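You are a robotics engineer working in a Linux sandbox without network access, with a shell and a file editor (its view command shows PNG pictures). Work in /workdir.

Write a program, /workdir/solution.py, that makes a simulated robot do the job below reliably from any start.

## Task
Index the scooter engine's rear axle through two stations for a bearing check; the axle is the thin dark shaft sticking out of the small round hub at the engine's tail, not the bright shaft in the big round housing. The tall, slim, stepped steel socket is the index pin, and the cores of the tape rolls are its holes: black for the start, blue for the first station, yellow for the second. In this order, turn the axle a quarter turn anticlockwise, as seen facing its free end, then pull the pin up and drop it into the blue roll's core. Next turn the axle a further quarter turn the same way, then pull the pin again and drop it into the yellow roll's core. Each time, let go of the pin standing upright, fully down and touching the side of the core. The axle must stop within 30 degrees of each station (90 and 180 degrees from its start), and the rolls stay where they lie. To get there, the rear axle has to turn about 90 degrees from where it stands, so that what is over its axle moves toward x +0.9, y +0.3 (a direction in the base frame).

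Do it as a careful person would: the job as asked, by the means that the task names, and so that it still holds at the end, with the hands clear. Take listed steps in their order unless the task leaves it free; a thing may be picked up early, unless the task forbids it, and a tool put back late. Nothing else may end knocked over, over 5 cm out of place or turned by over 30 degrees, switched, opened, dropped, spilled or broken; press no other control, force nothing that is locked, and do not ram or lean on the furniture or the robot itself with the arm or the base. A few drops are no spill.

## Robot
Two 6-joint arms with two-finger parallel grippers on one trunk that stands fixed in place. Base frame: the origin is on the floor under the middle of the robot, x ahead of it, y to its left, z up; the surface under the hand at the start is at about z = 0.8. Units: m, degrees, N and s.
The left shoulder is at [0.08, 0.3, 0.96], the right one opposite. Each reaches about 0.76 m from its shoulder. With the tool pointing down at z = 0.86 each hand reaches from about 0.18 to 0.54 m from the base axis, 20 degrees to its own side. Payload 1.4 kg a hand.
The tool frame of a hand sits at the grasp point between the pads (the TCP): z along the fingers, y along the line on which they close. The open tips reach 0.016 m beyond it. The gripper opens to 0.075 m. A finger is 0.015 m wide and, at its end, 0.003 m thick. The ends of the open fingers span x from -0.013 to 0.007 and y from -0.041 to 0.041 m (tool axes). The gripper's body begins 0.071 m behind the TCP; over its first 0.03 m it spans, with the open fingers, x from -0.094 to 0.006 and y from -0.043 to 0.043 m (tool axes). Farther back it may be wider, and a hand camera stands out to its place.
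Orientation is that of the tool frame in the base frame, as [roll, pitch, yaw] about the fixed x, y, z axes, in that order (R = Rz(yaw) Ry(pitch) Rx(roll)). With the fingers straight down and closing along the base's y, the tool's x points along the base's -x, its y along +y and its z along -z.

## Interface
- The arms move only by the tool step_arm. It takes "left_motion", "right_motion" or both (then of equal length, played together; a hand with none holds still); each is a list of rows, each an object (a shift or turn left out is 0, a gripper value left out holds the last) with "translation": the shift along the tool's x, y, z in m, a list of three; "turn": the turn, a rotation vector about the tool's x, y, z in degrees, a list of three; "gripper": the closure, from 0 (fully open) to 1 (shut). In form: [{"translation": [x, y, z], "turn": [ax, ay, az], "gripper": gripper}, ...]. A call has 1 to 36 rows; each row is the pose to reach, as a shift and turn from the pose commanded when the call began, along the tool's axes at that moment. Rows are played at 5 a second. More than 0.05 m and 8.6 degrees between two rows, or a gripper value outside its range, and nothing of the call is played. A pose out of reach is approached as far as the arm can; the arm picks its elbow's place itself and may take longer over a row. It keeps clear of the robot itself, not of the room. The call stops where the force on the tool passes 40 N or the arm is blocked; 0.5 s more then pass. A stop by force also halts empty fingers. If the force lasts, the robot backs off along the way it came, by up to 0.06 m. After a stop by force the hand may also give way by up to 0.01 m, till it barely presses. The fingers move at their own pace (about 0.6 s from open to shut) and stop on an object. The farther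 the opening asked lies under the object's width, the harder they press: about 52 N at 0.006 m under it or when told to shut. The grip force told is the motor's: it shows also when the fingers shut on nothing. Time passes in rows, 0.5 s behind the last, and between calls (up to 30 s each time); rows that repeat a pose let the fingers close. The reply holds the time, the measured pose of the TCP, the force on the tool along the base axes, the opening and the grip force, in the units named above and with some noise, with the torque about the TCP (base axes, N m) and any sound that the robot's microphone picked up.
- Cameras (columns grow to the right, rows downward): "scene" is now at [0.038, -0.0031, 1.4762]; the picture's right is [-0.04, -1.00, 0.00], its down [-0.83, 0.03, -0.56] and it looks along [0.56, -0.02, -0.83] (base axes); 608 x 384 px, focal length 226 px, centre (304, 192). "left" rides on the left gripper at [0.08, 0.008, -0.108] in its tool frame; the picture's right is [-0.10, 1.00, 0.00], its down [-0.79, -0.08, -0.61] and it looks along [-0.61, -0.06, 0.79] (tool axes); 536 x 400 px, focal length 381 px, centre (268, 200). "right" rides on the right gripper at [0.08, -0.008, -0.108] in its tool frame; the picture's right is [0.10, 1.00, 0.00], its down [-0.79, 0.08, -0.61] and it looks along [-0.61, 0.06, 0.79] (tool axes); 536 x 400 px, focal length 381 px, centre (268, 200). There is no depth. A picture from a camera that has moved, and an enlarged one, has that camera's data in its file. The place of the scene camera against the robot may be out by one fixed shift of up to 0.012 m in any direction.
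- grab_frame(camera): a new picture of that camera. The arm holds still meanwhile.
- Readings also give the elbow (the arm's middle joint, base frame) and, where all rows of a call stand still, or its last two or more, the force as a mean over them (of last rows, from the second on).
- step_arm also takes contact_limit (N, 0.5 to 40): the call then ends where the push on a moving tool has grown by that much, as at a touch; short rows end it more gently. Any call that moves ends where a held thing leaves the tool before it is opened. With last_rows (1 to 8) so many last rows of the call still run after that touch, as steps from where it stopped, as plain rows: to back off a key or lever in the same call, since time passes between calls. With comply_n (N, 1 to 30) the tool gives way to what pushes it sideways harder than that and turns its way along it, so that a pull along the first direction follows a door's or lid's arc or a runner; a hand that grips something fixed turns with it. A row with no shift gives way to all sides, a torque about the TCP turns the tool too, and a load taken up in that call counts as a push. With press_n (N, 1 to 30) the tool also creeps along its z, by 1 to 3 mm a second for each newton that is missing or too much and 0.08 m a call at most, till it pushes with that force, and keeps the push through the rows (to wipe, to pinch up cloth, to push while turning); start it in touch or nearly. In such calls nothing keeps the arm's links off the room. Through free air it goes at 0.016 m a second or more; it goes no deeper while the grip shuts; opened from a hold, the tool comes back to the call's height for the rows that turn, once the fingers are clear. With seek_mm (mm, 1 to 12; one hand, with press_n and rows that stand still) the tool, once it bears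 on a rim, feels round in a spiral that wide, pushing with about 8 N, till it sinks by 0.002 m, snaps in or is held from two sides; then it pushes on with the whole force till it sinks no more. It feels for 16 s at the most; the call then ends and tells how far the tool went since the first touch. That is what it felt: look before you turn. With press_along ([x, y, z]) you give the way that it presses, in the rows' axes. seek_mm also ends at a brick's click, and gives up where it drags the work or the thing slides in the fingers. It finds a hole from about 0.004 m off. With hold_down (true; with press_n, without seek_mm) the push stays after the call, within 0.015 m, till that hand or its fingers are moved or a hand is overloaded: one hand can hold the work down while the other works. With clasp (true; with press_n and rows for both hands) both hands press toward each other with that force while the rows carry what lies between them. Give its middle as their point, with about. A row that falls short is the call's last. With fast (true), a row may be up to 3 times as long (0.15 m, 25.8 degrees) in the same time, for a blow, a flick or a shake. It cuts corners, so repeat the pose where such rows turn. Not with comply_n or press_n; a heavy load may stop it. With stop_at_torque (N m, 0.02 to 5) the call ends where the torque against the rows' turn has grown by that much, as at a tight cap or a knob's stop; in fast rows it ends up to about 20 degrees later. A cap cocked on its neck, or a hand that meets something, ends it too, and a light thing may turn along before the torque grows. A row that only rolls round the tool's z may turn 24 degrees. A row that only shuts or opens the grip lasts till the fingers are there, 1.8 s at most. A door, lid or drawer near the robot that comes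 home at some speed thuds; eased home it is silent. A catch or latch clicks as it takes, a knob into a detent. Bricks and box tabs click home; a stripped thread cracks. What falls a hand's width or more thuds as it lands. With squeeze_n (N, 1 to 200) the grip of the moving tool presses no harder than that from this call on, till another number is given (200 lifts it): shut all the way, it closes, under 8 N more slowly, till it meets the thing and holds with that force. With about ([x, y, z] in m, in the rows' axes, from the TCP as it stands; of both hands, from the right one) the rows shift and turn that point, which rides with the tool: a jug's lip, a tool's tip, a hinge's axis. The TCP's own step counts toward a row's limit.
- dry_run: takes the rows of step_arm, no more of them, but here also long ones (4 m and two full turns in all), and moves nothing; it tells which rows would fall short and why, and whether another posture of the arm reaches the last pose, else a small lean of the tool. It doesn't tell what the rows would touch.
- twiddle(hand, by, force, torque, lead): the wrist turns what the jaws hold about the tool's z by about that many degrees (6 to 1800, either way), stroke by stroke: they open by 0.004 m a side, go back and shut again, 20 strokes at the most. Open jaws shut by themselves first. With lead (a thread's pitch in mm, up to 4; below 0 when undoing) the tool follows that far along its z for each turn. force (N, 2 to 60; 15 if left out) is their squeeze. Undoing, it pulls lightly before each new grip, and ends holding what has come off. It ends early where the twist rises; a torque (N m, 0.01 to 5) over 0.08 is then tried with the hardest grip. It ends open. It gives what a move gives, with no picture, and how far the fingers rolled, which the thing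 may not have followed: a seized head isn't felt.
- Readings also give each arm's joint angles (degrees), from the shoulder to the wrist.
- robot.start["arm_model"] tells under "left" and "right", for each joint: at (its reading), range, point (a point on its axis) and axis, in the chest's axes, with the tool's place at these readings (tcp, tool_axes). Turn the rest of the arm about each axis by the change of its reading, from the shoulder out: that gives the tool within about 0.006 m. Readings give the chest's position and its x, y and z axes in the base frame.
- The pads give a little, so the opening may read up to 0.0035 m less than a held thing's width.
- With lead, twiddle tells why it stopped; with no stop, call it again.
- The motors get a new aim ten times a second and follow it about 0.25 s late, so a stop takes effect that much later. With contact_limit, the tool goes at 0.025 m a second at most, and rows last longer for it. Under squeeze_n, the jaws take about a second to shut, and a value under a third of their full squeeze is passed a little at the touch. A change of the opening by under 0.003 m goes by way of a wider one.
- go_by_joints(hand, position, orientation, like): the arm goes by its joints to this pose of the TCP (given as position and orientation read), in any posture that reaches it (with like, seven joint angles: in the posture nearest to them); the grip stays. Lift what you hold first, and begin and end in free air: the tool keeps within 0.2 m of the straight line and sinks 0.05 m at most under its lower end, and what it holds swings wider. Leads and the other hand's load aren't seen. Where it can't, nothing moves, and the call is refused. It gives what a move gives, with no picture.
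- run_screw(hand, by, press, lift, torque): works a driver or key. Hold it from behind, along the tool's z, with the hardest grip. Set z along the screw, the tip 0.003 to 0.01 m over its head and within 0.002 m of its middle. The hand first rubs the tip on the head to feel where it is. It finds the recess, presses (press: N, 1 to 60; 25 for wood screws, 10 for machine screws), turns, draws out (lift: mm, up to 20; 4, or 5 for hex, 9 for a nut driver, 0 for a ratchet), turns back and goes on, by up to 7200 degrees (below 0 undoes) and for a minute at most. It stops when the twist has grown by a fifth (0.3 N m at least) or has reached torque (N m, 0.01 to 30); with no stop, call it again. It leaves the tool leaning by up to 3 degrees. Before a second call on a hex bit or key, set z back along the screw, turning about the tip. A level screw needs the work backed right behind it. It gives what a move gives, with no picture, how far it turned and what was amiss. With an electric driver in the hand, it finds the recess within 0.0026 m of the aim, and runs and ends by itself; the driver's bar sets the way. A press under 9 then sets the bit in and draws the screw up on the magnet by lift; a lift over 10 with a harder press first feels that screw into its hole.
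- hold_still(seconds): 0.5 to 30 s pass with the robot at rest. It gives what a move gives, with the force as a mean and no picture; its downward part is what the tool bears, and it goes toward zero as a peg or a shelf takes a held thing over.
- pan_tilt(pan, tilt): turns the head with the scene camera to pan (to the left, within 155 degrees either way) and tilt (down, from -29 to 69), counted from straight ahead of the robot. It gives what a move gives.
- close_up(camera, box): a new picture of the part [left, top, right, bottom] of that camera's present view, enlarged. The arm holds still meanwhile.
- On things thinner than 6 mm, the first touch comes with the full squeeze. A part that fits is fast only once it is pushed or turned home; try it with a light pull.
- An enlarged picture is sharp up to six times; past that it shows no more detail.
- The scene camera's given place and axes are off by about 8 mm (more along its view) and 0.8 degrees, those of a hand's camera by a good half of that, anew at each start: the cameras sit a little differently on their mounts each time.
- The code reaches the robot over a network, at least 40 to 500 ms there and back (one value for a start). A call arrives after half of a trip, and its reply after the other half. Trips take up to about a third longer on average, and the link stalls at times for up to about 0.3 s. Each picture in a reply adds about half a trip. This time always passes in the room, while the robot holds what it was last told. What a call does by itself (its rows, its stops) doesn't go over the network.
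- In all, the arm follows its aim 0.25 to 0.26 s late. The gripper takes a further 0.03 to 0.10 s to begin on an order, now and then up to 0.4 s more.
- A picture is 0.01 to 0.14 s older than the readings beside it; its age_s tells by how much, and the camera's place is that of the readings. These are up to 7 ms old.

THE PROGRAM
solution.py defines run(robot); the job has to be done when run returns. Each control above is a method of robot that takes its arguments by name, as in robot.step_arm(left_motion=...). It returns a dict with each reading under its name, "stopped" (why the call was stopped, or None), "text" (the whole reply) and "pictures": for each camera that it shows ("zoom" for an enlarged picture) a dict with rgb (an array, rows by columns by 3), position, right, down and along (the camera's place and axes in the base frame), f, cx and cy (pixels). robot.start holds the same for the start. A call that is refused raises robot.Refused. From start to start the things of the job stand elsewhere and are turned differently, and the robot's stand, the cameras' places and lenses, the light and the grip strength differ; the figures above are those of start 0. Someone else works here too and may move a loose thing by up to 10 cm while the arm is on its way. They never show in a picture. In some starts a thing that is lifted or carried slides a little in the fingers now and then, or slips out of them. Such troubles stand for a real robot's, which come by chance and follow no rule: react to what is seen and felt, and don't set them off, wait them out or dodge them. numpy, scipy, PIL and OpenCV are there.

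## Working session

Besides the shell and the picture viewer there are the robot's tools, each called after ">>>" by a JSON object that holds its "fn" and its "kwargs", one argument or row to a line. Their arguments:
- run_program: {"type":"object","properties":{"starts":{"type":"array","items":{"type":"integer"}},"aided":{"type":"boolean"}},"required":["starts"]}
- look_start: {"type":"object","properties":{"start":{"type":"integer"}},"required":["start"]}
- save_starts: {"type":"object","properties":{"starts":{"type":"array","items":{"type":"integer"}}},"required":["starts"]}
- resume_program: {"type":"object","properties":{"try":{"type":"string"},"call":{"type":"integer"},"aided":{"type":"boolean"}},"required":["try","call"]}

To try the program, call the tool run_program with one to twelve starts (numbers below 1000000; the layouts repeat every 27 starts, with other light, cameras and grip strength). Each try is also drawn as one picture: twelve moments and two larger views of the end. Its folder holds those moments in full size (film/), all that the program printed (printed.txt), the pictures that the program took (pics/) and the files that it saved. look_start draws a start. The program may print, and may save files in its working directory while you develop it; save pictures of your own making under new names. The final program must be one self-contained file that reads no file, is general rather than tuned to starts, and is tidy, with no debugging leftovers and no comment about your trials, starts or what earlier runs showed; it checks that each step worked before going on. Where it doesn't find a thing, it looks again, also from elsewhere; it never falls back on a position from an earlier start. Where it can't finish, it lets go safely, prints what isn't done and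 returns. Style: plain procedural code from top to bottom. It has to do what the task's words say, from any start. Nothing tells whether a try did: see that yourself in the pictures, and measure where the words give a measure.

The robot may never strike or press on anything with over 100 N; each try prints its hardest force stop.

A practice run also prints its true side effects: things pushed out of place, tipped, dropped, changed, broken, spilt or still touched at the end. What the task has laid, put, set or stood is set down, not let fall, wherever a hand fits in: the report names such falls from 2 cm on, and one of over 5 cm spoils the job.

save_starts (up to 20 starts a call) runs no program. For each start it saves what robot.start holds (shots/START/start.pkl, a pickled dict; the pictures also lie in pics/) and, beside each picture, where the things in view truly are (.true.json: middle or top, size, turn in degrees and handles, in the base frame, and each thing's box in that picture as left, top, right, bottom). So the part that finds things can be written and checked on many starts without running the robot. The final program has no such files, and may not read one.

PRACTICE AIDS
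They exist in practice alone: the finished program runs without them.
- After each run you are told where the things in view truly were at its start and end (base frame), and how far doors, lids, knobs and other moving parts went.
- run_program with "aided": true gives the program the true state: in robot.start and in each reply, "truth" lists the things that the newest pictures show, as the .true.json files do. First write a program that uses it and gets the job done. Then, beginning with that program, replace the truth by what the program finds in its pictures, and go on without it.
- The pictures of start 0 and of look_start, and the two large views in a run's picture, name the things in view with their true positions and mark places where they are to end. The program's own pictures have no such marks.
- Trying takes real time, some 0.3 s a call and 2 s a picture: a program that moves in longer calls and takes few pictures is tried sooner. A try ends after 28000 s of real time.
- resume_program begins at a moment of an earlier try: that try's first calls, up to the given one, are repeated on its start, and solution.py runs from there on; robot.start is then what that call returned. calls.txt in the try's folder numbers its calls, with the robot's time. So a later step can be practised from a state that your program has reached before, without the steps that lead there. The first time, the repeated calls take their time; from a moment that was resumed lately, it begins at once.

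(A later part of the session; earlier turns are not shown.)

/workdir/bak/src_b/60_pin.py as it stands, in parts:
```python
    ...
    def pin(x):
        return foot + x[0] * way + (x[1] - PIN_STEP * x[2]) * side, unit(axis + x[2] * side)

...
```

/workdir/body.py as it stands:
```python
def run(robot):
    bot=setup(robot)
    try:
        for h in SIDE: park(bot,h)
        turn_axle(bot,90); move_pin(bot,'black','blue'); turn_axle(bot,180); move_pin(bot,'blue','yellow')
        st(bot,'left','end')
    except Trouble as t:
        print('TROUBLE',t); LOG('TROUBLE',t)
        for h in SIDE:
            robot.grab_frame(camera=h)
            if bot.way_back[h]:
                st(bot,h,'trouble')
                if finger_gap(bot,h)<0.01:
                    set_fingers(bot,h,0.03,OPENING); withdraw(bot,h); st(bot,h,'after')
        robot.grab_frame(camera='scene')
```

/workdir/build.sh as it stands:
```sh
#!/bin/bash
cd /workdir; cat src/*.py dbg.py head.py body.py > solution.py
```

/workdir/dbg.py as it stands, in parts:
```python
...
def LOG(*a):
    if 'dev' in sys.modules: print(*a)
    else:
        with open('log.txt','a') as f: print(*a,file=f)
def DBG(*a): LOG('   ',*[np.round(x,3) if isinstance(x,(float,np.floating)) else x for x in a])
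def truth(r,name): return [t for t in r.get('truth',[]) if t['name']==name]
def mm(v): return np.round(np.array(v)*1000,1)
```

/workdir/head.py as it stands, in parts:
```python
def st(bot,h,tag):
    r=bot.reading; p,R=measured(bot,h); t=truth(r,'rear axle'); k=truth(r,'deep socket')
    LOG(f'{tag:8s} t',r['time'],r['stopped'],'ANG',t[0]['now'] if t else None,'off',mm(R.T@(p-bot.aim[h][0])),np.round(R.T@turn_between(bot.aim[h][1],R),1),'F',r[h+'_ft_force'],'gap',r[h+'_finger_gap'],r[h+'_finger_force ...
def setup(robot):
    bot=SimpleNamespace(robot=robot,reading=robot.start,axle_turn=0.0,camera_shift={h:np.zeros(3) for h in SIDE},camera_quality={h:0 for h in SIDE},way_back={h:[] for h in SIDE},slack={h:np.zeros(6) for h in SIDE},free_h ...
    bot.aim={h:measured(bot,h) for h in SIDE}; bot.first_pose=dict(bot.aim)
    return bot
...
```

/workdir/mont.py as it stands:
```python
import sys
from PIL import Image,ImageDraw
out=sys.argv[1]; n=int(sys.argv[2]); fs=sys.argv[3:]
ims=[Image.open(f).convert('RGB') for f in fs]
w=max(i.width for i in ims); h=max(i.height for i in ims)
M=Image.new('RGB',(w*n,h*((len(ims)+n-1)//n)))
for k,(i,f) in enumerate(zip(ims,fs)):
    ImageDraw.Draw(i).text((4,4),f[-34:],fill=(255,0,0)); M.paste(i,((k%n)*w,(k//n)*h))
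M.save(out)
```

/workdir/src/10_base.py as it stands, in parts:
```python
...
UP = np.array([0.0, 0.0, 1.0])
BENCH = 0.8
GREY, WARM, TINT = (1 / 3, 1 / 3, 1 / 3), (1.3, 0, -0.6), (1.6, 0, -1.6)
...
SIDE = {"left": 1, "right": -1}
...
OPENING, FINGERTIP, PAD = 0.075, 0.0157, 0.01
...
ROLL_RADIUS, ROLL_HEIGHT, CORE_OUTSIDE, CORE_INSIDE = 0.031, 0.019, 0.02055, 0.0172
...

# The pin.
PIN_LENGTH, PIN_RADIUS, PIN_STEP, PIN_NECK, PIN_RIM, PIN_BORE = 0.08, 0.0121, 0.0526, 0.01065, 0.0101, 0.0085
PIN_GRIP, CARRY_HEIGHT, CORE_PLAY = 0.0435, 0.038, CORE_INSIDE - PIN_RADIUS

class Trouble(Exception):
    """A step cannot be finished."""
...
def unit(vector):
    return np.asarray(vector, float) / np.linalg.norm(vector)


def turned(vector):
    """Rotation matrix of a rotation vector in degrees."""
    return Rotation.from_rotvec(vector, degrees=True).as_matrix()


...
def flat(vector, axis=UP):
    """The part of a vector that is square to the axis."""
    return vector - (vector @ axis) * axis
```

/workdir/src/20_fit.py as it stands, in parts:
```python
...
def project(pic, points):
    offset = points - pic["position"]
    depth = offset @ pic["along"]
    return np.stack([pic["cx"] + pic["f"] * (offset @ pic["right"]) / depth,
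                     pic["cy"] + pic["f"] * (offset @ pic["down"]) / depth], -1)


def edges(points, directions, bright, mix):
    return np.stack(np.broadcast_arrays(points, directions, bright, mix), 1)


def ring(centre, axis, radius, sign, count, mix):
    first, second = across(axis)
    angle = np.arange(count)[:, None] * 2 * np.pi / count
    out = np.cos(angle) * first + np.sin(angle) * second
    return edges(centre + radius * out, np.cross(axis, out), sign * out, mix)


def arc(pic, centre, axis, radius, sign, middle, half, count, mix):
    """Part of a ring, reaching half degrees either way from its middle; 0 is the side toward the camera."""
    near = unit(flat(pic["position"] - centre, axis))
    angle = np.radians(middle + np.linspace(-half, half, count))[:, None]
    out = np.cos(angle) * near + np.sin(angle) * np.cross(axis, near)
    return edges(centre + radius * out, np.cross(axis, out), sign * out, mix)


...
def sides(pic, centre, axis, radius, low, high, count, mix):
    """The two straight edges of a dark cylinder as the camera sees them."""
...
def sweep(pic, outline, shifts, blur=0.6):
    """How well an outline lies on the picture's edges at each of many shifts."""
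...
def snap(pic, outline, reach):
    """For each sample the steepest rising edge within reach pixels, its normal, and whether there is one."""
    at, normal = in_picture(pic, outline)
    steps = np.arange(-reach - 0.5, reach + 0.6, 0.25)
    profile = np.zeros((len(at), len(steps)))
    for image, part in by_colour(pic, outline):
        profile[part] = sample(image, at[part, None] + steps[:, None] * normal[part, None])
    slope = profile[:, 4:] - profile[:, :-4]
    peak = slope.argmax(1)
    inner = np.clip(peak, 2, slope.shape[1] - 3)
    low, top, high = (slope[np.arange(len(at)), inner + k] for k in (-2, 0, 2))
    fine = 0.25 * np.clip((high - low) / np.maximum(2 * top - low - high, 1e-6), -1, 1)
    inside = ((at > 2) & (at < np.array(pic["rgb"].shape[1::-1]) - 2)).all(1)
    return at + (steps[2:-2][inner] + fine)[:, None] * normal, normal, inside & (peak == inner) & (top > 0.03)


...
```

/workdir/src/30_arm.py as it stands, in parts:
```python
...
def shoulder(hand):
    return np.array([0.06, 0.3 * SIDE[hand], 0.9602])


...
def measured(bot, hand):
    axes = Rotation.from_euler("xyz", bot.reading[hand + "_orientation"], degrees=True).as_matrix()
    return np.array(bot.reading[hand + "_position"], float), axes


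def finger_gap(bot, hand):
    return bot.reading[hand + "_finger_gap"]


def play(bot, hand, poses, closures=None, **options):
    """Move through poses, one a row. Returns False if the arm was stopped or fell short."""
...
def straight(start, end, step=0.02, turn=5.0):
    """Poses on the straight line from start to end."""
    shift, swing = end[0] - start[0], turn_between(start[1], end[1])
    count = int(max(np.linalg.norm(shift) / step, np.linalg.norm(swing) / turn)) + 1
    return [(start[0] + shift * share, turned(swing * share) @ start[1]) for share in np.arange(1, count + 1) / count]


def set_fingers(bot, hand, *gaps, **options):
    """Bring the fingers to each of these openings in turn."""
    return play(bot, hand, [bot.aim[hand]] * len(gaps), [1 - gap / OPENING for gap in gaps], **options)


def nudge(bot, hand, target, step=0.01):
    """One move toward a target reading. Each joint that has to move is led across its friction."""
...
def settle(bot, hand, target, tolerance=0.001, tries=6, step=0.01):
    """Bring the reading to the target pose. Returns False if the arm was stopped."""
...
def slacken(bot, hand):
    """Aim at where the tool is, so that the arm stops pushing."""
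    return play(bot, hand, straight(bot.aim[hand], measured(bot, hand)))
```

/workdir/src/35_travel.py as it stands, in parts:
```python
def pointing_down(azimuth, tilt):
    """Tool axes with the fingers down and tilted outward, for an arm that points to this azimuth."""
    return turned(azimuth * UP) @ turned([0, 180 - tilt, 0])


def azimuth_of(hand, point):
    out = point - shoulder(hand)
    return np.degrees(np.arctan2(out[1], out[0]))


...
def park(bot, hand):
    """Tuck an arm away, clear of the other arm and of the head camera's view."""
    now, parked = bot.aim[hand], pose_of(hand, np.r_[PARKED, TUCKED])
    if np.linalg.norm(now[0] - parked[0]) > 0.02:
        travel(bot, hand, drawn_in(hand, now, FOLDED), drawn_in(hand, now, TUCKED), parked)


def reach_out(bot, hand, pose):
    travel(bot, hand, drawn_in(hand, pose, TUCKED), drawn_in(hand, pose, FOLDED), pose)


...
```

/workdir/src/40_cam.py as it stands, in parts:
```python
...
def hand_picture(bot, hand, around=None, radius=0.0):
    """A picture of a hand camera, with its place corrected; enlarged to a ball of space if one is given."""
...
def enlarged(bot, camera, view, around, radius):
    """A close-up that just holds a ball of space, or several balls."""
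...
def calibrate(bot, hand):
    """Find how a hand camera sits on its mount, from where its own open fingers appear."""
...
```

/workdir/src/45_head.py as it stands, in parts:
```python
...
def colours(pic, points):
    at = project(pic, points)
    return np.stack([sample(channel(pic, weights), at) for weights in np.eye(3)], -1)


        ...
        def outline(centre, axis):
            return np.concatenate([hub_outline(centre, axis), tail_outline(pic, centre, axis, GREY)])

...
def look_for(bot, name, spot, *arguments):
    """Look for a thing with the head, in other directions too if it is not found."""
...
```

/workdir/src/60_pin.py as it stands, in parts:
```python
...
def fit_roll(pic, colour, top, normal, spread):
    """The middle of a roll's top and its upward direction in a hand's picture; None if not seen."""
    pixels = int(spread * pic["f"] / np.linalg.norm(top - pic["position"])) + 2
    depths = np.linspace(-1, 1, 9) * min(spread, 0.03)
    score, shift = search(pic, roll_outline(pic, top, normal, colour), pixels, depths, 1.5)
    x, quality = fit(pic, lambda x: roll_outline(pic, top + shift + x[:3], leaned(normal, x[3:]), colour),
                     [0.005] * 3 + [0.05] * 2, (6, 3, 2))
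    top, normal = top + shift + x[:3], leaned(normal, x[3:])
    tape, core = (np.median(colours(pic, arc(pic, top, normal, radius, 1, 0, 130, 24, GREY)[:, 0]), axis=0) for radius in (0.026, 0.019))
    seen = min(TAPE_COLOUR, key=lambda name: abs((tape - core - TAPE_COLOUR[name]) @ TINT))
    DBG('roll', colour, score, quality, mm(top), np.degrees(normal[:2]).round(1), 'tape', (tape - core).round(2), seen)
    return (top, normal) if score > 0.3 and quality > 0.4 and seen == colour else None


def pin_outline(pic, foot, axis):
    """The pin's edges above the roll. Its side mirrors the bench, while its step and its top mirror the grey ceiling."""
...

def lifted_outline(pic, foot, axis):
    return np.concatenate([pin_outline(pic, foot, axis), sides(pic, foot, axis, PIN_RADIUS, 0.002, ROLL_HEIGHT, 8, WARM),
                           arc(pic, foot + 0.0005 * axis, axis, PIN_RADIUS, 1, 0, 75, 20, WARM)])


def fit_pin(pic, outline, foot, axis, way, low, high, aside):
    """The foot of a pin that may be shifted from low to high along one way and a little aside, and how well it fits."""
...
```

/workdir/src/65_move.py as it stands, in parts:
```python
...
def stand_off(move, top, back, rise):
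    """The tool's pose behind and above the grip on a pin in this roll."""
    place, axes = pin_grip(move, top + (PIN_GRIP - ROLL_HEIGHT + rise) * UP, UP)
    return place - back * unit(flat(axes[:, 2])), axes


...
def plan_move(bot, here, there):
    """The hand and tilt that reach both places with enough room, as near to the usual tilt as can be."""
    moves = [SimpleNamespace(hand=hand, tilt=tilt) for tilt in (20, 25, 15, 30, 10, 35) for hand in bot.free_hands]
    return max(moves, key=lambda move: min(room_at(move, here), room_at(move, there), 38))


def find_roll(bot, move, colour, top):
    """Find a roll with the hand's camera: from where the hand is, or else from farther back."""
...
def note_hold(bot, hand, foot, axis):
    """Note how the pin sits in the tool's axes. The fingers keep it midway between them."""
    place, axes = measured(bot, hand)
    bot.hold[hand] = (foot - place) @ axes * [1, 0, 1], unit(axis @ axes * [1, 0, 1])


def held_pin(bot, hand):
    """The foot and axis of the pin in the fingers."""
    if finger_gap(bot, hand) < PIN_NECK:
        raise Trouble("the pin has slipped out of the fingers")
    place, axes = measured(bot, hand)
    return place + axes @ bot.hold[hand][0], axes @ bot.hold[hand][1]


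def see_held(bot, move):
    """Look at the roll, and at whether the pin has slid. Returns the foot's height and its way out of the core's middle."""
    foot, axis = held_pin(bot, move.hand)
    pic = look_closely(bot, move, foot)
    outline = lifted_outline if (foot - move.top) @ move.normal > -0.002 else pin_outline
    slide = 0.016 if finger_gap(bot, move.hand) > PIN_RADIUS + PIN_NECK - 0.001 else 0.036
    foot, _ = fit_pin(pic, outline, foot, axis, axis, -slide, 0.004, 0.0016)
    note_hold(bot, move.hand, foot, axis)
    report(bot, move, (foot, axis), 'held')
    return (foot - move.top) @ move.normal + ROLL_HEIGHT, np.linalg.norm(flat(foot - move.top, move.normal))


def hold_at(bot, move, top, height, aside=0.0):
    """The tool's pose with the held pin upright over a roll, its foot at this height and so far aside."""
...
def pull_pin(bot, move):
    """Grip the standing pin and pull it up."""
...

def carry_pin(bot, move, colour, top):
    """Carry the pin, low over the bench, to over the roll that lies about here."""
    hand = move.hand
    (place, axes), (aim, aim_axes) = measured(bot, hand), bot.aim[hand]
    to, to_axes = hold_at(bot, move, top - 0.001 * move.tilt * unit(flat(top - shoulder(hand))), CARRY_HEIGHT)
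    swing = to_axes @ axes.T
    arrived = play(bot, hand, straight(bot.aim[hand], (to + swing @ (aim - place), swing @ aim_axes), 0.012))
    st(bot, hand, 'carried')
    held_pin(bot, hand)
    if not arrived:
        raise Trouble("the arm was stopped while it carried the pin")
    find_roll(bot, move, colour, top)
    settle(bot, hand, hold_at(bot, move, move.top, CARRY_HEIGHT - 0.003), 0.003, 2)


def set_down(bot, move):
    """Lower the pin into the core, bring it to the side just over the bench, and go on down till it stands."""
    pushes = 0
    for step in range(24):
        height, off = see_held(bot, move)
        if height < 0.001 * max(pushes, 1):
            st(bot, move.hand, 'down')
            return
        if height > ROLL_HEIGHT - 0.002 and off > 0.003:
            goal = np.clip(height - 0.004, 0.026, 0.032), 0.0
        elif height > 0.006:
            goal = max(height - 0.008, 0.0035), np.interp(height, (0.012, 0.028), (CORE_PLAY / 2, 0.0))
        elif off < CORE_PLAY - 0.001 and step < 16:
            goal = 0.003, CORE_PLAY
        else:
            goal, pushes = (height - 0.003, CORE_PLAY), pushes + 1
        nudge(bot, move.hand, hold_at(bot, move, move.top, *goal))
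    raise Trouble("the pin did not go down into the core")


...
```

```bash
cd /workdir && python - <<'EOF'
import re
def sub(f,a,b,n=1):
    s=open(f).read(); assert s.count(a)>=1,(f,a); open(f,'w').write(s.replace(a,b) if n==0 else s.replace(a,b,n))
sub('src/10_base.py','''# The pin.
''','''# The pin, and the rings round it as (height, radius): its groove, its step and the edge of its top.
''')
sub('src/10_base.py','''PIN_GRIP, CARRY_HEIGHT, CORE_PLAY = 0.0435, 0.038, CORE_INSIDE - PIN_RADIUS''','''PIN_RINGS = ((0.0152, PIN_RADIUS), (0.0166, PIN_RADIUS), (PIN_STEP, PIN_RADIUS), (0.0533, PIN_NECK), (PIN_LENGTH, 0.0103))
PIN_GRIP, CARRY_HEIGHT, CORE_PLAY = 0.036, 0.038, CORE_INSIDE - PIN_RADIUS''')
sub('src/20_fit.py','''def edges(points''','''def in_view(pic, points):
    at = project(pic, points)
    return ((at > 2) & (at < np.array(pic["rgb"].shape[1::-1]) - 2)).all(1)


def edges(points''')
sub('src/20_fit.py','''    inside = ((at > 2) & (at < np.array(pic["rgb"].shape[1::-1]) - 2)).all(1)
    return at + (steps[2:-2][inner] + fine)[:, None] * normal, normal, inside & (peak == inner) & (top > 0.03)''','''    found = in_view(pic, outline[:, 0]) & (peak == inner) & (top > 0.03)
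    return at + (steps[2:-2][inner] + fine)[:, None] * normal, normal, found''')
sub('src/60_pin.py','''    tape, core = (np.median(colours(pic, arc(pic, top, normal, radius, 1, 0, 130, 24, GREY)[:, 0]), axis=0) for radius in (0.026, 0.019))
''','''    tape, core = (ring(top, normal, radius, 1, 48, GREY)[:, 0] for radius in (0.026, 0.019))
    shown = in_view(pic, tape) & in_view(pic, core)
    if shown.mean() < 0.3:
        return None
    tape, core = (np.median(colours(pic, points[shown]), axis=0) for points in (tape, core))
''')
sub('src/60_pin.py','''    return (top, normal) if score > 0.3 and quality > 0.4 and seen == colour else None''','''    return (top, normal) if min(score / 0.3, quality / 0.4) > (1 + shown.mean()) / 2 and seen == colour else None''')
sub('src/60_pin.py','''def lifted_outline(pic, foot, axis):
    return np.concatenate([pin_outline(pic, foot, axis), sides(pic, foot, axis, PIN_RADIUS, 0.002, ROLL_HEIGHT, 8, WARM),
                           arc(pic, foot + 0.0005 * axis, axis, PIN_RADIUS, 1, 0, 75, 20, WARM)])
''','''def fit_slide(pic, foot, axis):
    """The foot of a pin that may have slid along its axis. Its rings show bright or dark, as the light falls."""
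    slides = np.arange(-0.045, 0.01, 0.0003)[:, None] * axis
    scores = sum(np.abs(sweep(pic, arc(pic, foot + height * axis, axis, radius, 1, 0, 60, 14, GREY), slides)) for height, radius in PIN_RINGS)
    for radius, middle in ((PIN_BORE, 0), (PIN_RIM - 0.0003, 180)):
        scores += sweep(pic, arc(pic, foot + PIN_LENGTH * axis, axis, radius, 1, middle, 60, 14, GREY), slides)
    DBG('slide', scores.max() / 7, mm(slides[scores.argmax()] @ axis))
    return foot + slides[scores.argmax()]
''')
sub('src/65_move.py','''    outline = lifted_outline if (foot - move.top) @ move.normal > -0.002 else pin_outline
    slide = 0.016 if finger_gap(bot, move.hand) > PIN_RADIUS + PIN_NECK - 0.001 else 0.036
    foot, _ = fit_pin(pic, outline, foot, axis, axis, -slide, 0.004, 0.0016)
''','''    foot, _ = fit_pin(pic, pin_outline, fit_slide(pic, foot, axis), axis, axis, 0.0, 0.0001, 0.0016)
''')
s=open('src/65_move.py').read()
a=s.index('def carry_pin'); b=s.index('def set_down')
s=s[:a]+'''def carry_pin(bot, move, colour, top):
    """Carry the pin, low over the bench, to over the roll that lies about here. Look on the way whether it slides."""
    hand = move.hand
    end = top - 0.001 * move.tilt * unit(flat(top - shoulder(hand)))
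    for place in np.linspace(move.top, end, int(np.linalg.norm(end - move.top) / 0.03) + 2)[1:]:
        arrived = nudge(bot, hand, hold_at(bot, move, place, CARRY_HEIGHT))
        st(bot, hand, 'carried')
        foot, axis = held_pin(bot, hand)
        if not arrived:
            raise Trouble("the arm was stopped while it carried the pin")
        note_hold(bot, hand, fit_slide(hand_picture(bot, hand, [foot, foot + PIN_LENGTH * axis], 0.022), foot, axis), axis)
    find_roll(bot, move, colour, top)
    settle(bot, hand, hold_at(bot, move, move.top, CARRY_HEIGHT - 0.003), 0.003, 2)


'''+s[b:]
open('src/65_move.py','w').write(s)
EOF
cat > body_topple.py <<'EOF'
def run(robot):
    bot=setup(robot)
    rng=np.random.default_rng(int(robot.start['pictures']['scene']['rgb'].sum()))
    for h in SIDE: park(bot,h)
    hub=look_for(bot,'axle',spot_hub); bot.free_hands=[hand for hand in SIDE if (bot.first_pose[hand][0] - hub[0]) @ hub[1] > -0.03]
    here=look_for(bot,'black',spot_roll,'black'); there=look_for(bot,'blue',spot_roll,'blue')
    move=plan_move(bot,here,there); hand,move.normal=move.hand,UP
    calibrate(bot,hand); reach_out(bot,hand,stand_off(move,here,0.055,0.07)); find_roll(bot,move,'black',here)
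    there=there+move.top-here
    settle(bot,hand,stand_off(move,move.top,0.03,0.035),0.003,1)
    pull_pin(bot,move); carry_pin(bot,move,'blue',there)
    kind=rng.choice(['core','bench','bench','rim']); az=rng.uniform(0,360); way=turned(az*UP)@[1,0,0]
    LOG('KIND',kind,az); print('KIND',kind,round(az))
    if kind=='core': spot,h=move.top,0.012
    elif kind=='rim': spot,h=move.top+0.02*(turned(rng.uniform(0,360)*UP)@[1,0,0]),0.025
    else: spot,h=move.top+0.06*(turned(rng.uniform(0,360)*UP)@[1,0,0]),0.012
    settle(bot,hand,hold_at(bot,move,spot,0.036),0.003,2); settle(bot,hand,hold_at(bot,move,spot,h),0.002,2)
    foot,axis=held_pin(bot,hand); p,R=bot.aim[hand]; S=turned(24*np.cross(UP,way)); c=foot+(0.007 if kind=='core' else 0)*axis
    play(bot,hand,straight((p,R),(c+S@(p-c),S@R)))
    for k in range(8):
        p,R=bot.aim[hand]; play(bot,hand,[(p-0.003*UP,R)]); LOG('lower',mm(bot.aim[hand][0][2]),mm(measured(bot,hand)[0][2]),bot.reading[hand+'_ft_force'],truth(bot.reading,'deep socket')[:1])
        if measured(bot,hand)[0][2]-bot.aim[hand][0][2]>0.012: break
    slacken(bot,hand); set_fingers(bot,hand,OPENING,OPENING)
    p,R=bot.aim[hand]; play(bot,hand,straight((p,R),(p+0.09*UP,R))); park(bot,hand)
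    r=robot.grab_frame(camera='scene'); view=r['pictures']['scene']; t=truth(r,'deep socket')[0]; LOG('TRUE',t); c=np.array(t['centre'])
    enlarged(bot,'scene',view,c,0.06)
    top=np.r_[c[:2],BENCH+ROLL_HEIGHT]; move=plan_move(bot,top,top); hand=move.hand; calibrate(bot,hand)
    reach_out(bot,hand,stand_off(move,top,0.055,0.07)); hand_picture(bot,hand); hand_picture(bot,hand,c,0.07)
    settle(bot,hand,(c+0.08*UP,pointing_down(azimuth_of(hand,c),0)),0.003,1); hand_picture(bot,hand); hand_picture(bot,hand,c,0.06)
    LOG('SHIFT',hand,bot.camera_shift[hand].tolist()); park(bot,hand)
EOF
cp body_topple.py body.py; ./build.sh; python -c "import solution"
```

```text
(no output)
```

>>> {"fn": "run_program", "kwargs": {
  "starts": [112,113,114,115,116,117],
  "aided": true
}}

```text
start 112: the program ran to its end; ended at 84 s after 55 calls; force stops 0; side effects: none; picture: runs/024_start112/film.png
truly, at the start (base frame, m): rear axle middle [0.758, -0.387, 0.909], turned to 0.0 degrees (shut 0.0, open 360.0); deep socket middle [0.45, -0.05, 0.84], turned -90.0 degrees; insulating tape middle [0.353, -0.15, 0.809], turned 175.0 degrees; insulating tape middle [0.376, -0.257, 0.809], turned -133.0 degrees; grey hose middle [0.584, -0.308, 0.844]; battery pack latch middle [0.595, 0.35, 0.831], turned to -0.0 degrees (shut 0.0, open 14.0); gearbox cover middle [0.597, 0.239, 0.807], turned -86.0 degrees; centre stand middle [0.412, -0.556, 0.905], turned to -0.0 degrees (shut 85.0, open 0.0); battery pack middle [0.65, 0.35, 0.822], turned -90.0 degrees; insulating tape middle [0.45, -0.05, 0.809], turned -90.0 degrees; crankshaft middle [0.514, -0.478, 1.063], turned to 0.0 degrees (shut 0.0, open 360.0); blue rag middle [0.616, 0.458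, 0.803], its own corners [[0.544, 0.514, 0.803], [0.564, 0.386, 0.803], [0.69, 0.402, 0.805], [0.671, 0.53, 0.804]], 100% lying open; water pump pliers middle [0.631, -0.534, 0.809], turned -90.0 degrees; pliers handle middle [0.628, -0.518, 0.81], turned to -0.0 degrees (shut -3.0, open 28.0); new spark plug middle [0.59, 0.547, 0.81], turned -82.0 degrees; carburettor float bowl middle [0.7, 0.17, 0.813], turned -78.0 degrees
truly, at the end (base frame, m): rear axle middle [0.758, -0.387, 0.909], turned to 0.0 degrees (shut 0.0, open 360.0); deep socket middle [0.35, -0.229, 0.812], turned -82.0 degrees; insulating tape middle [0.367, -0.14, 0.809], turned 172.0 degrees; insulating tape middle [0.378, -0.268, 0.809], turned -128.0 degrees; centre stand middle [0.412, -0.556, 0.905], turned to -0.0 degrees (shut 85.0, open 0.0); crankcase bolt middle [0.456, -0.533, 1.082], turned -161.0 degrees; crankshaft middle [0.514, -0.478, 1.063], turned to 0.0 degrees (shut 0.0, open 360.0); crankcase bolt middle [0.502, -0.507, 1.145], turned -161.0 degrees; crankcase bolt middle [0.555, -0.491, 1.102], turned -161.0 degrees; crankcase bolt middle [0.539, -0.496, 1.154], turned -161.0 degrees; lighter flint wheel middle [0.326, -0.737, 0.865], turned to -0.0 degrees (shut 0.0, open 360.0); crankcase bolt middle [0.535, -0.532, 1.182], turned -161.0 degrees; long string of old sealant middle [0.504, -0.553, 0.802]; short string of old sealant middle [0.511, -0.548, 0.802]; lighter middle [0.329, -0.737, 0.834], turned -165.0 degrees; grey hose middle [0.584, -0.308, 0.844]
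truly, parts that move: rear axle turns from 0 (shut) to 360 (open) degrees: 0 at the start, 0 to 0 on the way, 0 at the end; battery pack latch turns from 0 (shut) to 14 (open) degrees: -0 at the start, -0 to -0 on the way, -0 at the end; centre stand turns from 85 (shut) to 0 (open) degrees: -0 at the start, -0 to -0 on the way, -0 at the end; crankshaft turns from 0 (shut) to 360 (open) degrees: 0 at the start, 0 to 0 on the way, 0 at the end; pliers handle turns from -3 (shut) to 28 (open) degrees: -0 at the start, -0 to -0 on the way, -0 at the end; engine spark plug turns from 0 (shut) to 360 (open) degrees: 0 at the start, 0 to 0 on the way, 0 at the end; ultrasonic cleaner start button slides from 0 (shut) to 3 (open) mm: -0 at the start, -0 to -0 on the way, -0 at the end; lighter flint wheel turns from 0 (shut) to 360 (open) degrees: -0 at the start, -0 to -0 on the way, -0 at the end
KIND rim 184

start 113: the program ran to its end; ended at 79 s after 54 calls; force stops 0; side effects: none; picture: runs/024_start113/film.png
truly, at the start (base frame, m): rear axle middle [0.708, -0.237, 0.909], turned to 0.0 degrees (shut 0.0, open 360.0); deep socket middle [0.4, 0.1, 0.84], turned -90.0 degrees; insulating tape middle [0.356, -0.01, 0.809], turned -53.0 degrees; insulating tape middle [0.291, -0.122, 0.809], turned 176.0 degrees; grey hose middle [0.534, -0.158, 0.844]; centre stand middle [0.362, -0.406, 0.905], turned to -0.0 degrees (shut 85.0, open 0.0); gearbox cover middle [0.547, 0.389, 0.807], turned -86.0 degrees; insulating tape middle [0.4, 0.1, 0.809], turned -90.0 degrees; grease brush middle [0.58, 0.19, 0.808], turned 2.0 degrees; water pump pliers middle [0.581, -0.384, 0.809], turned -90.0 degrees; piston middle [0.62, 0.24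, 0.823], turned -70.0 degrees; pliers handle middle [0.578, -0.368, 0.81], turned to -0.0 degrees (shut -3.0, open 28.0); carburettor float bowl middle [0.65, 0.32, 0.813], turned -78.0 degrees; scooter engine middle [0.581, -0.426, 1.034], turned -161.0 degrees; battery pack middle [0.6, 0.5, 0.822], turned -90.0 degrees; crankcase bolt middle [0.452, -0.357, 1.145], turned -161.0 degrees
truly, at the end (base frame, m): rear axle middle [0.708, -0.237, 0.909], turned to 0.0 degrees (shut 0.0, open 360.0); deep socket middle [0.435, -0.026, 0.812], turned -152.0 degrees; insulating tape middle [0.356, -0.01, 0.809], turned -53.0 degrees; insulating tape middle [0.291, -0.122, 0.809], turned 176.0 degrees; centre stand middle [0.362, -0.406, 0.905], turned to -0.0 degrees (shut 85.0, open 0.0); crankcase bolt middle [0.406, -0.383, 1.082], turned -161.0 degrees; engine spark plug middle [0.354, -0.446, 1.173], turned to 0.0 degrees (shut 0.0, open 360.0); lighter flint wheel middle [0.276, -0.587, 0.865], turned to -0.0 degrees (shut 0.0, open 360.0); lighter gas key middle [0.271, -0.589, 0.859], slid to -0.0 (shut 0.0, open 0.003); crankshaft middle [0.464, -0.328, 1.063], turned to 0.0 degrees (shut 0.0, open 360.0); lighter middle [0.279, -0.587, 0.834], turned -165.0 degrees; crankcase bolt middle [0.452, -0.357, 1.145], turned -161.0 degrees; crankcase bolt middle [0.505, -0.341, 1.102], turned -161.0 degrees; crankcase bolt middle [0.489, -0.346, 1.154], turned -161.0 degrees; long string of old sealant middle [0.454, -0.403, 0.802]; crankcase bolt middle [0.485, -0.382, 1.182], turned -161.0 degrees
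truly, parts that move: rear axle turns from 0 (shut) to 360 (open) degrees: 0 at the start, 0 to 0 on the way, 0 at the end; centre stand turns from 85 (shut) to 0 (open) degrees: -0 at the start, -0 to -0 on the way, -0 at the end; pliers handle turns from -3 (shut) to 28 (open) degrees: -0 at the start, -0 to -0 on the way, -0 at the end; engine spark plug turns from 0 (shut) to 360 (open) degrees: 0 at the start, 0 to 0 on the way, 0 at the end; clear box lid turns from 0 (shut) to 170 (open) degrees: 69 at the start, 69 to 69 on the way, 69 at the end; crankshaft turns from 0 (shut) to 360 (open) degrees: 0 at the start, 0 to 0 on the way, 0 at the end; lighter flint wheel turns from 0 (shut) to 360 (open) degrees: -0 at the start, -0 to -0 on the way, -0 at the end; lighter gas key slides from 0 (shut) to 3 (open) mm: -0 at the start, -0 to -0 on the way, -0 at the end
KIND bench 287

start 114: the program ran to its end; ended at 80 s after 54 calls; force stops 0; side effects: none; picture: runs/024_start114/film.png
truly, at the start (base frame, m): rear axle middle [0.708, -0.237, 0.909], turned to 0.0 degrees (shut 0.0, open 360.0); deep socket middle [0.4, 0.1, 0.84], turned -90.0 degrees; insulating tape middle [0.424, -0.008, 0.809], turned 52.0 degrees; insulating tape middle [0.286, -0.144, 0.809], turned -137.0 degrees; grey hose middle [0.534, -0.158, 0.844]; centre stand middle [0.362, -0.406, 0.905], turned to -0.0 degrees (shut 85.0, open 0.0); gearbox cover middle [0.547, 0.389, 0.807], turned -86.0 degrees; long string of old sealant middle [0.454, -0.403, 0.802]; insulating tape middle [0.4, 0.1, 0.809], turned -90.0 degrees; grease brush middle [0.58, 0.19, 0.808], turned 2.0 degrees; water pump pliers middle [0.581, -0.384, 0.809], turned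 -90.0 degrees; piston middle [0.62, 0.24, 0.823], turned -70.0 degrees; pliers handle middle [0.578, -0.368, 0.81], turned to -0.0 degrees (shut -3.0, open 28.0); battery pack latch middle [0.545, 0.5, 0.831], turned to -0.0 degrees (shut 0.0, open 14.0); carburettor float bowl middle [0.65, 0.32, 0.813], turned -78.0 degrees; crankcase bolt middle [0.505, -0.341, 1.102], turned -161.0 degrees
truly, at the end (base frame, m): rear axle middle [0.708, -0.237, 0.909], turned to 0.0 degrees (shut 0.0, open 360.0); deep socket middle [0.412, 0.055, 0.812], turned 70.0 degrees; insulating tape middle [0.427, -0.011, 0.809], turned 52.0 degrees; insulating tape middle [0.286, -0.144, 0.809], turned -137.0 degrees; centre stand middle [0.362, -0.406, 0.905], turned to -0.0 degrees (shut 85.0, open 0.0); crankcase bolt middle [0.406, -0.383, 1.082], turned -161.0 degrees; engine spark plug middle [0.354, -0.446, 1.173], turned to 0.0 degrees (shut 0.0, open 360.0); lighter flint wheel middle [0.276, -0.587, 0.865], turned to -0.0 degrees (shut 0.0, open 360.0); lighter gas key middle [0.271, -0.589, 0.859], slid to -0.0 (shut 0.0, open 0.003); crankshaft middle [0.464, -0.328, 1.063], turned to 0.0 degrees (shut 0.0, open 360.0); crankcase bolt middle [0.452, -0.357, 1.145], turned -161.0 degrees; lighter middle [0.279, -0.587, 0.834], turned -165.0 degrees; long string of old sealant middle [0.454, -0.403, 0.802]; crankcase bolt middle [0.485, -0.382, 1.182], turned -161.0 degrees; short string of old sealant middle [0.461, -0.398, 0.802]; scooter engine middle [0.581, -0.426, 1.034], turned -161.0 degrees
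truly, parts that move: rear axle turns from 0 (shut) to 360 (open) degrees: 0 at the start, 0 to 0 on the way, 0 at the end; centre stand turns from 85 (shut) to 0 (open) degrees: -0 at the start, -0 to -0 on the way, -0 at the end; pliers handle turns from -3 (shut) to 28 (open) degrees: -0 at the start, -0 to -0 on the way, -0 at the end; battery pack latch turns from 0 (shut) to 14 (open) degrees: -0 at the start, -0 to -0 on the way, -0 at the end; engine spark plug turns from 0 (shut) to 360 (open) degrees: 0 at the start, 0 to 0 on the way, 0 at the end; crankshaft turns from 0 (shut) to 360 (open) degrees: 0 at the start, 0 to 0 on the way, 0 at the end; lighter flint wheel turns from 0 (shut) to 360 (open) degrees: -0 at the start, -0 to -0 on the way, -0 at the end; lighter gas key slides from 0 (shut) to 3 (open) mm: -0 at the start, -0 to -0 on the way, -0 at the end
KIND rim 129

start 115: the program ran to its end; ended at 64 s after 54 calls; force stops 0; side effects: none; picture: runs/024_start115/film.png
truly, at the start (base frame, m): rear axle middle [0.708, -0.137, 0.909], turned to 0.0 degrees (shut 0.0, open 360.0); deep socket middle [0.4, 0.2, 0.84], turned -90.0 degrees; insulating tape middle [0.362, 0.073, 0.809], turned 34.0 degrees; insulating tape middle [0.304, -0.049, 0.809], turned -174.0 degrees; lighter flint wheel middle [0.276, -0.487, 0.865], turned to -0.0 degrees (shut 0.0, open 360.0); lighter gas key middle [0.271, -0.489, 0.859], slid to -0.0 (shut 0.0, open 0.003); lighter middle [0.279, -0.487, 0.834], turned -165.0 degrees; engine spark plug middle [0.354, -0.346, 1.173], turned to 0.0 degrees (shut 0.0, open 360.0); centre stand middle [0.362, -0.306, 0.905], turned to -0.0 degrees (shut 85.0, open 0.0); crankcase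 bolt middle [0.406, -0.283, 1.082], turned -161.0 degrees; insulating tape middle [0.4, 0.2, 0.809], turned -90.0 degrees; clear box lid middle [0.331, -0.653, 0.854], turned to 69.0 degrees (shut 0.0, open 170.0); ratchet middle [0.388, -0.572, 0.811], turned 129.0 degrees; crankcase bolt middle [0.452, -0.257, 1.145], turned -161.0 degrees; clear plastic box middle [0.313, -0.67, 0.811], turned 132.0 degrees; crankshaft middle [0.464, -0.228, 1.063], turned to 0.0 degrees (shut 0.0, open 360.0)
truly, at the end (base frame, m): rear axle middle [0.708, -0.137, 0.909], turned to 0.0 degrees (shut 0.0, open 360.0); deep socket middle [0.388, 0.066, 0.838], turned -107.0 degrees; insulating tape middle [0.37, 0.068, 0.809], turned 36.0 degrees; insulating tape middle [0.304, -0.049, 0.809], turned -174.0 degrees; lighter flint wheel middle [0.276, -0.487, 0.865], turned to -0.0 degrees (shut 0.0, open 360.0); lighter gas key middle [0.271, -0.489, 0.859], slid to -0.0 (shut 0.0, open 0.003); centre stand middle [0.362, -0.306, 0.905], turned to -0.0 degrees (shut 85.0, open 0.0); lighter middle [0.279, -0.487, 0.834], turned -165.0 degrees; engine spark plug middle [0.354, -0.346, 1.173], turned to 0.0 degrees (shut 0.0, open 360.0); crankcase bolt middle [0.406, -0.283, 1.082], turned -161.0 degrees; crankshaft middle [0.464, -0.228, 1.063], turned to 0.0 degrees (shut 0.0, open 360.0); crankcase bolt middle [0.452, -0.257, 1.145], turned -161.0 degrees; insulating tape middle [0.396, 0.201, 0.809], turned -90.0 degrees; long string of old sealant middle [0.454, -0.303, 0.802]; ratchet middle [0.388, -0.572, 0.811], turned 129.0 degrees; short string of old sealant middle [0.461, -0.298, 0.802]
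truly, parts that move: rear axle turns from 0 (shut) to 360 (open) degrees: 0 at the start, 0 to 0 on the way, 0 at the end; lighter flint wheel turns from 0 (shut) to 360 (open) degrees: -0 at the start, -0 to -0 on the way, -0 at the end; lighter gas key slides from 0 (shut) to 3 (open) mm: -0 at the start, -0 to -0 on the way, -0 at the end; engine spark plug turns from 0 (shut) to 360 (open) degrees: 0 at the start, 0 to 0 on the way, 0 at the end; centre stand turns from 85 (shut) to 0 (open) degrees: -0 at the start, -0 to -0 on the way, -0 at the end; clear box lid turns from 0 (shut) to 170 (open) degrees: 69 at the start, 69 to 69 on the way, 69 at the end; crankshaft turns from 0 (shut) to 360 (open) degrees: 0 at the start, 0 to 0 on the way, 0 at the end; ratchet reversing lever turns from -25 (shut) to 25 (open) degrees: 25 at the start, 25 to 25 on the way, 25 at the end
KIND core 355

start 116: the program ran to its end; ended at 89 s after 65 calls; force stops 0; side effects: none; picture: runs/024_start116/film.png
truly, at the start (base frame, m): rear axle middle [0.708, -0.237, 0.909], turned to 0.0 degrees (shut 0.0, open 360.0); deep socket middle [0.4, 0.1, 0.84], turned -90.0 degrees; insulating tape middle [0.435, -0.093, 0.809], turned -5.0 degrees; insulating tape middle [0.28, -0.102, 0.809], turned -128.0 degrees; grey hose middle [0.534, -0.158, 0.844]; centre stand middle [0.362, -0.406, 0.905], turned to -0.0 degrees (shut 85.0, open 0.0); gearbox cover middle [0.547, 0.389, 0.807], turned -86.0 degrees; short string of old sealant middle [0.461, -0.398, 0.802]; long string of old sealant middle [0.454, -0.403, 0.802]; insulating tape middle [0.4, 0.1, 0.809], turned -90.0 degrees; grease brush middle [0.58, 0.19, 0.808], turned 2.0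 degrees; water pump pliers middle [0.581, -0.384, 0.809], turned -90.0 degrees; piston middle [0.62, 0.24, 0.823], turned -70.0 degrees; pliers handle middle [0.578, -0.368, 0.81], turned to -0.0 degrees (shut -3.0, open 28.0); battery pack latch middle [0.545, 0.5, 0.831], turned to -0.0 degrees (shut 0.0, open 14.0); carburettor float bowl middle [0.65, 0.32, 0.813], turned -78.0 degrees
truly, at the end (base frame, m): rear axle middle [0.708, -0.237, 0.909], turned to 0.0 degrees (shut 0.0, open 360.0); deep socket middle [0.319, -0.098, 0.812], turned -173.0 degrees; insulating tape middle [0.451, -0.082, 0.809], turned -4.0 degrees; insulating tape middle [0.267, -0.104, 0.809], turned -128.0 degrees; centre stand middle [0.362, -0.406, 0.905], turned to -0.0 degrees (shut 85.0, open 0.0); crankcase bolt middle [0.406, -0.383, 1.082], turned -161.0 degrees; engine spark plug middle [0.354, -0.446, 1.173], turned to 0.0 degrees (shut 0.0, open 360.0); lighter flint wheel middle [0.276, -0.587, 0.865], turned to -0.0 degrees (shut 0.0, open 360.0); crankshaft middle [0.464, -0.328, 1.063], turned to 0.0 degrees (shut 0.0, open 360.0); lighter gas key middle [0.271, -0.589, 0.859], slid to -0.0 (shut 0.0, open 0.003); crankcase bolt middle [0.452, -0.357, 1.145], turned -161.0 degrees; lighter middle [0.279, -0.587, 0.834], turned -165.0 degrees; crankcase bolt middle [0.505, -0.341, 1.102], turned -161.0 degrees; crankcase bolt middle [0.489, -0.346, 1.154], turned -161.0 degrees; long string of old sealant middle [0.454, -0.403, 0.802]; crankcase bolt middle [0.485, -0.382, 1.182], turned -161.0 degrees
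truly, parts that move: rear axle turns from 0 (shut) to 360 (open) degrees: 0 at the start, 0 to 0 on the way, 0 at the end; centre stand turns from 85 (shut) to 0 (open) degrees: -0 at the start, -0 to -0 on the way, -0 at the end; pliers handle turns from -3 (shut) to 28 (open) degrees: -0 at the start, -0 to -0 on the way, -0 at the end; battery pack latch turns from 0 (shut) to 14 (open) degrees: -0 at the start, -0 to -0 on the way, -0 at the end; engine spark plug turns from 0 (shut) to 360 (open) degrees: 0 at the start, 0 to 0 on the way, 0 at the end; crankshaft turns from 0 (shut) to 360 (open) degrees: 0 at the start, 0 to 0 on the way, 0 at the end; ultrasonic cleaner start button slides from 0 (shut) to 3 (open) mm: -0 at the start, -0 to -0 on the way, -0 at the end; lighter flint wheel turns from 0 (shut) to 360 (open) degrees: -0 at the start, -0 to -0 on the way, -0 at the end
KIND rim 274

start 117: the program ran to its end; ended at 90 s after 56 calls; force stops 0; side effects: none; picture: runs/024_start117/film.png
truly, at the start (base frame, m): rear axle middle [0.708, -0.187, 0.909], turned to 0.0 degrees (shut 0.0, open 360.0); deep socket middle [0.4, 0.15, 0.84], turned -90.0 degrees; insulating tape middle [0.344, 0.048, 0.809], turned 134.0 degrees; insulating tape middle [0.375, -0.064, 0.809], turned -4.0 degrees; centre stand middle [0.362, -0.356, 0.905], turned to -0.0 degrees (shut 85.0, open 0.0); insulating tape middle [0.4, 0.15, 0.809], turned -90.0 degrees; short string of old sealant middle [0.461, -0.348, 0.802]; long string of old sealant middle [0.454, -0.353, 0.802]; grey hose middle [0.534, -0.108, 0.844]; grease brush middle [0.58, 0.24, 0.808], turned 2.0 degrees; water pump pliers middle [0.581, -0.334, 0.809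], turned -90.0 degrees; gearbox cover middle [0.547, 0.439, 0.807], turned -86.0 degrees; pliers handle middle [0.578, -0.318, 0.81], turned to -0.0 degrees (shut -3.0, open 28.0); piston middle [0.62, 0.29, 0.823], turned -70.0 degrees; crankcase bolt middle [0.505, -0.291, 1.102], turned -161.0 degrees; scooter engine middle [0.581, -0.376, 1.034], turned -161.0 degrees
truly, at the end (base frame, m): rear axle middle [0.708, -0.187, 0.909], turned to 0.0 degrees (shut 0.0, open 360.0); deep socket middle [0.352, 0.074, 0.838], turned -121.0 degrees; insulating tape middle [0.349, 0.056, 0.809], turned 132.0 degrees; insulating tape middle [0.375, -0.064, 0.809], turned -4.0 degrees; centre stand middle [0.362, -0.356, 0.905], turned to -0.0 degrees (shut 85.0, open 0.0); engine spark plug middle [0.354, -0.396, 1.173], turned to 0.0 degrees (shut 0.0, open 360.0); crankcase bolt middle [0.406, -0.333, 1.082], turned -161.0 degrees; lighter middle [0.279, -0.537, 0.834], turned -165.0 degrees; crankshaft middle [0.464, -0.278, 1.063], turned to 0.0 degrees (shut 0.0, open 360.0); crankcase bolt middle [0.452, -0.307, 1.145], turned -161.0 degrees; crankcase bolt middle [0.505, -0.291, 1.102], turned -161.0 degrees; long string of old sealant middle [0.454, -0.353, 0.802]; crankcase bolt middle [0.485, -0.332, 1.182], turned -161.0 degrees; short string of old sealant middle [0.461, -0.348, 0.802]; insulating tape middle [0.398, 0.151, 0.809], turned -90.0 degrees; ratchet middle [0.388, -0.622, 0.811], turned 129.0 degrees
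truly, parts that move: rear axle turns from 0 (shut) to 360 (open) degrees: 0 at the start, 0 to 0 on the way, 0 at the end; centre stand turns from 85 (shut) to 0 (open) degrees: -0 at the start, -0 to -0 on the way, -0 at the end; pliers handle turns from -3 (shut) to 28 (open) degrees: -0 at the start, -0 to -0 on the way, -0 at the end; battery pack latch turns from 0 (shut) to 14 (open) degrees: -0 at the start, -0 to -0 on the way, -0 at the end; engine spark plug turns from 0 (shut) to 360 (open) degrees: 0 at the start, 0 to 0 on the way, 0 at the end; crankshaft turns from 0 (shut) to 360 (open) degrees: 0 at the start, 0 to 0 on the way, 0 at the end
KIND core 50
```

```bash
cd /workdir && fs=""; for s in 112 113 114 115 116 117; do z=($(ls runs/024_start$s/pics/*.png | tail -5)); fs="$fs ${z[0]} ${z[1]} ${z[3]}"; done; python mont.py my/b.png 3 $fs; python -c "
from PIL import Image
i=Image.open('/workdir/my/b.png'); w,h=i.size; o=Image.new('RGB',(2*w,h//2)); o.paste(i.crop((0,0,w,h//2)),(0,0)); o.paste(i.crop((0,h//2,w,h)),(w,0)); o.resize((2000,int(2000*h/4/w))).save('/workdir/my/a.png')"; for s in 112 113 115 116; do grep -E "^(lower|TRUE|KIND)" runs/024_start$s/log.txt | sed -E "s/'name': 'deep socket', //; s/'size': [^]]*\], //; s/, 'box.*//" | cut -c1-150; done; grep -hE "slide" runs/024_start*/log.txt | tr '\n' ' ' | sed 's/  */ /g; s/slide//g'
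```

```text
KIND rim 183.83282906872117
lower 860.4 862.3 [1.9, 1.5, 1.4] [{'centre': [0.353, -0.138, 0.86], 'yaw': -91.0, 'tilt': 24, 'foot_top_z': [0.818, 0.902]}]
lower 857.4 861.9 [0.0, -0.8, 2.2] [{'centre': [0.354, -0.138, 0.86], 'yaw': -91.0, 'tilt': 25, 'foot_top_z': [0.817, 0.902]}]
lower 854.4 861.7 [-0.8, -1.5, 4.1] [{'centre': [0.356, -0.136, 0.859], 'yaw': -91.0, 'tilt': 25, 'foot_top_z': [0.817, 0.901]}]
lower 851.4 861.3 [0.1, -1.2, 4.7] [{'centre': [0.359, -0.135, 0.859], 'yaw': -91.0, 'tilt': 26, 'foot_top_z': [0.817, 0.901]}]
lower 848.4 861.1 [-0.1, -1.0, 5.0] [{'centre': [0.362, -0.133, 0.859], 'yaw': -91.0, 'tilt': 27, 'foot_top_z': [0.817, 0.901]}]
TRUE {'centre': [0.35, -0.229, 0.812], 'yaw': -82.0, 'tilt': 90, 'foot_top_z': [0.795, 0.829]}
KIND bench 287.0045608923315
lower 848.7 849.0 [1.2, -1.1, 1.9] [{'centre': [0.421, -0.01, 0.842], 'yaw': -101.0, 'tilt': 22, 'foot_top_z': [0.798, 0.885]}]
lower 845.7 849.2 [2.4, -2.1, 1.9] [{'centre': [0.421, -0.01, 0.842], 'yaw': -101.0, 'tilt': 22, 'foot_top_z': [0.798, 0.885]}]
lower 842.7 849.0 [2.8, -2.3, 2.8] [{'centre': [0.421, -0.01, 0.842], 'yaw': -100.0, 'tilt': 22, 'foot_top_z': [0.798, 0.885]}]
lower 839.7 849.0 [4.8, -5.0, 3.2] [{'centre': [0.421, -0.01, 0.842], 'yaw': -100.0, 'tilt': 22, 'foot_top_z': [0.798, 0.885]}]
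lower 836.7 848.6 [1.6, -2.0, 3.6] [{'centre': [0.421, -0.01, 0.842], 'yaw': -100.0, 'tilt': 22, 'foot_top_z': [0.798, 0.885]}]
lower 833.7 848.6 [3.9, -3.3, 5.9] [{'centre': [0.421, -0.01, 0.842], 'yaw': -100.0, 'tilt': 22, 'foot_top_z': [0.798, 0.885]}]
TRUE {'centre': [0.435, -0.026, 0.812], 'yaw': -152.0, 'tilt': 90, 'foot_top_z': [0.795, 0.829]}
KIND core 354.9446430012134
lower 853.2 854.4 [-5.0, 2.2, 0.6] [{'centre': [0.375, 0.068, 0.849], 'yaw': -110.0, 'tilt': 23, 'foot_top_z': [0.807, 0.892]}]
lower 850.2 852.7 [-0.9, 0.8, 0.2] [{'centre': [0.376, 0.067, 0.848], 'yaw': -110.0, 'tilt': 23, 'foot_top_z': [0.805, 0.89]}]
lower 847.2 851.1 [-2.5, 0.8, 0.9] [{'centre': [0.376, 0.067, 0.846], 'yaw': -110.0, 'tilt': 23, 'foot_top_z': [0.803, 0.889]}]
lower 844.2 848.0 [-0.1, -0.8, 0.6] [{'centre': [0.376, 0.067, 0.843], 'yaw': -110.0, 'tilt': 23, 'foot_top_z': [0.8, 0.886]}]
lower 841.2 846.6 [0.4, 0.5, 2.3] [{'centre': [0.376, 0.067, 0.842], 'yaw': -110.0, 'tilt': 23, 'foot_top_z': [0.799, 0.884]}]
lower 838.2 846.4 [3.5, -2.2, 4.0] [{'centre': [0.376, 0.067, 0.841], 'yaw': -110.0, 'tilt': 23, 'foot_top_z': [0.799, 0.884]}]
lower 835.2 846.3 [4.7, -2.7, 4.6] [{'centre': [0.376, 0.067, 0.841], 'yaw': -110.0, 'tilt': 23, 'foot_top_z': [0.799, 0.884]}]
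lower 832.2 846.1 [6.0, -3.0, 7.8] [{'centre': [0.376, 0.067, 0.841], 'yaw': -110.0, 'tilt': 23, 'foot_top_z': [0.799, 0.884]}]
TRUE {'centre': [0.388, 0.066, 0.838], 'yaw': -107.0, 'tilt': 42, 'foot_top_z': [0.798, 0.877]}
KIND rim 274.3685230469829
lower 875.3 872.4 [2.9, 1.3, 0.5] [{'centre': [0.445, -0.093, 0.859], 'yaw': -114.0, 'tilt': 24, 'foot_top_z': [0.816, 0.902]}]
lower 872.3 871.9 [2.9, 0.8, 0.2] [{'centre': [0.446, -0.092, 0.859], 'yaw': -114.0, 'tilt': 24, 'foot_top_z': [0.816, 0.902]}]
lower 869.3 872.0 [1.8, -0.4, 2.0] [{'centre': [0.447, -0.091, 0.859], 'yaw': -114.0, 'tilt': 25, 'foot_top_z': [0.816, 0.902]}]
lower 866.3 871.4 [2.0, 0.4, 4.2] [{'centre': [0.448, -0.091, 0.859], 'yaw': -114.0, 'tilt': 25, 'foot_top_z': [0.816, 0.902]}]
lower 863.3 871.0 [1.9, 0.4, 4.2] [{'centre': [0.449, -0.09, 0.858], 'yaw': -114.0, 'tilt': 25, 'foot_top_z': [0.815, 0.901]}]
lower 860.3 870.6 [0.9, -0.4, 5.1] [{'centre': [0.45, -0.089, 0.858], 'yaw': -114.0, 'tilt': 26, 'foot_top_z': [0.815, 0.901]}]
lower 857.3 870.4 [0.5, -0.4, 6.3] [{'centre': [0.451, -0.089, 0.858], 'yaw': -114.0, 'tilt': 26, 'foot_top_z': [0.815, 0.901]}]
TRUE {'centre': [0.32, -0.098, 0.812], 'yaw': -173.0, 'tilt': 90, 'foot_top_z': [0.798, 0.826]}
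  0.722 0.0  0.71 -1.8  0.69 0.0  0.727 -0.6  0.712 0.6  0.695 0.6  0.671 -0.6  0.704 0.0  0.688 0.0  0.672 0.0  0.557 0.0  0.595 0.0  0.769 0.3  0.78 0.6  0.723 -0.3  0.71 -0.3  0.806 0.0  0.79 -0.3  0.822 -0.3  0.817 0.6  0.815 -0.3  0.813 0.0  0.705 -0.6  0.328 1.2  0.35 0.0  0.329 0.0  0.269 0.0  0.288 0.0  0.29 0.0  0.26 0.0  0.27 -0.3  0.73 0.0  0.753 -0.3  0.729 -0.3  0.719 0.0  0.663 0.0 
```

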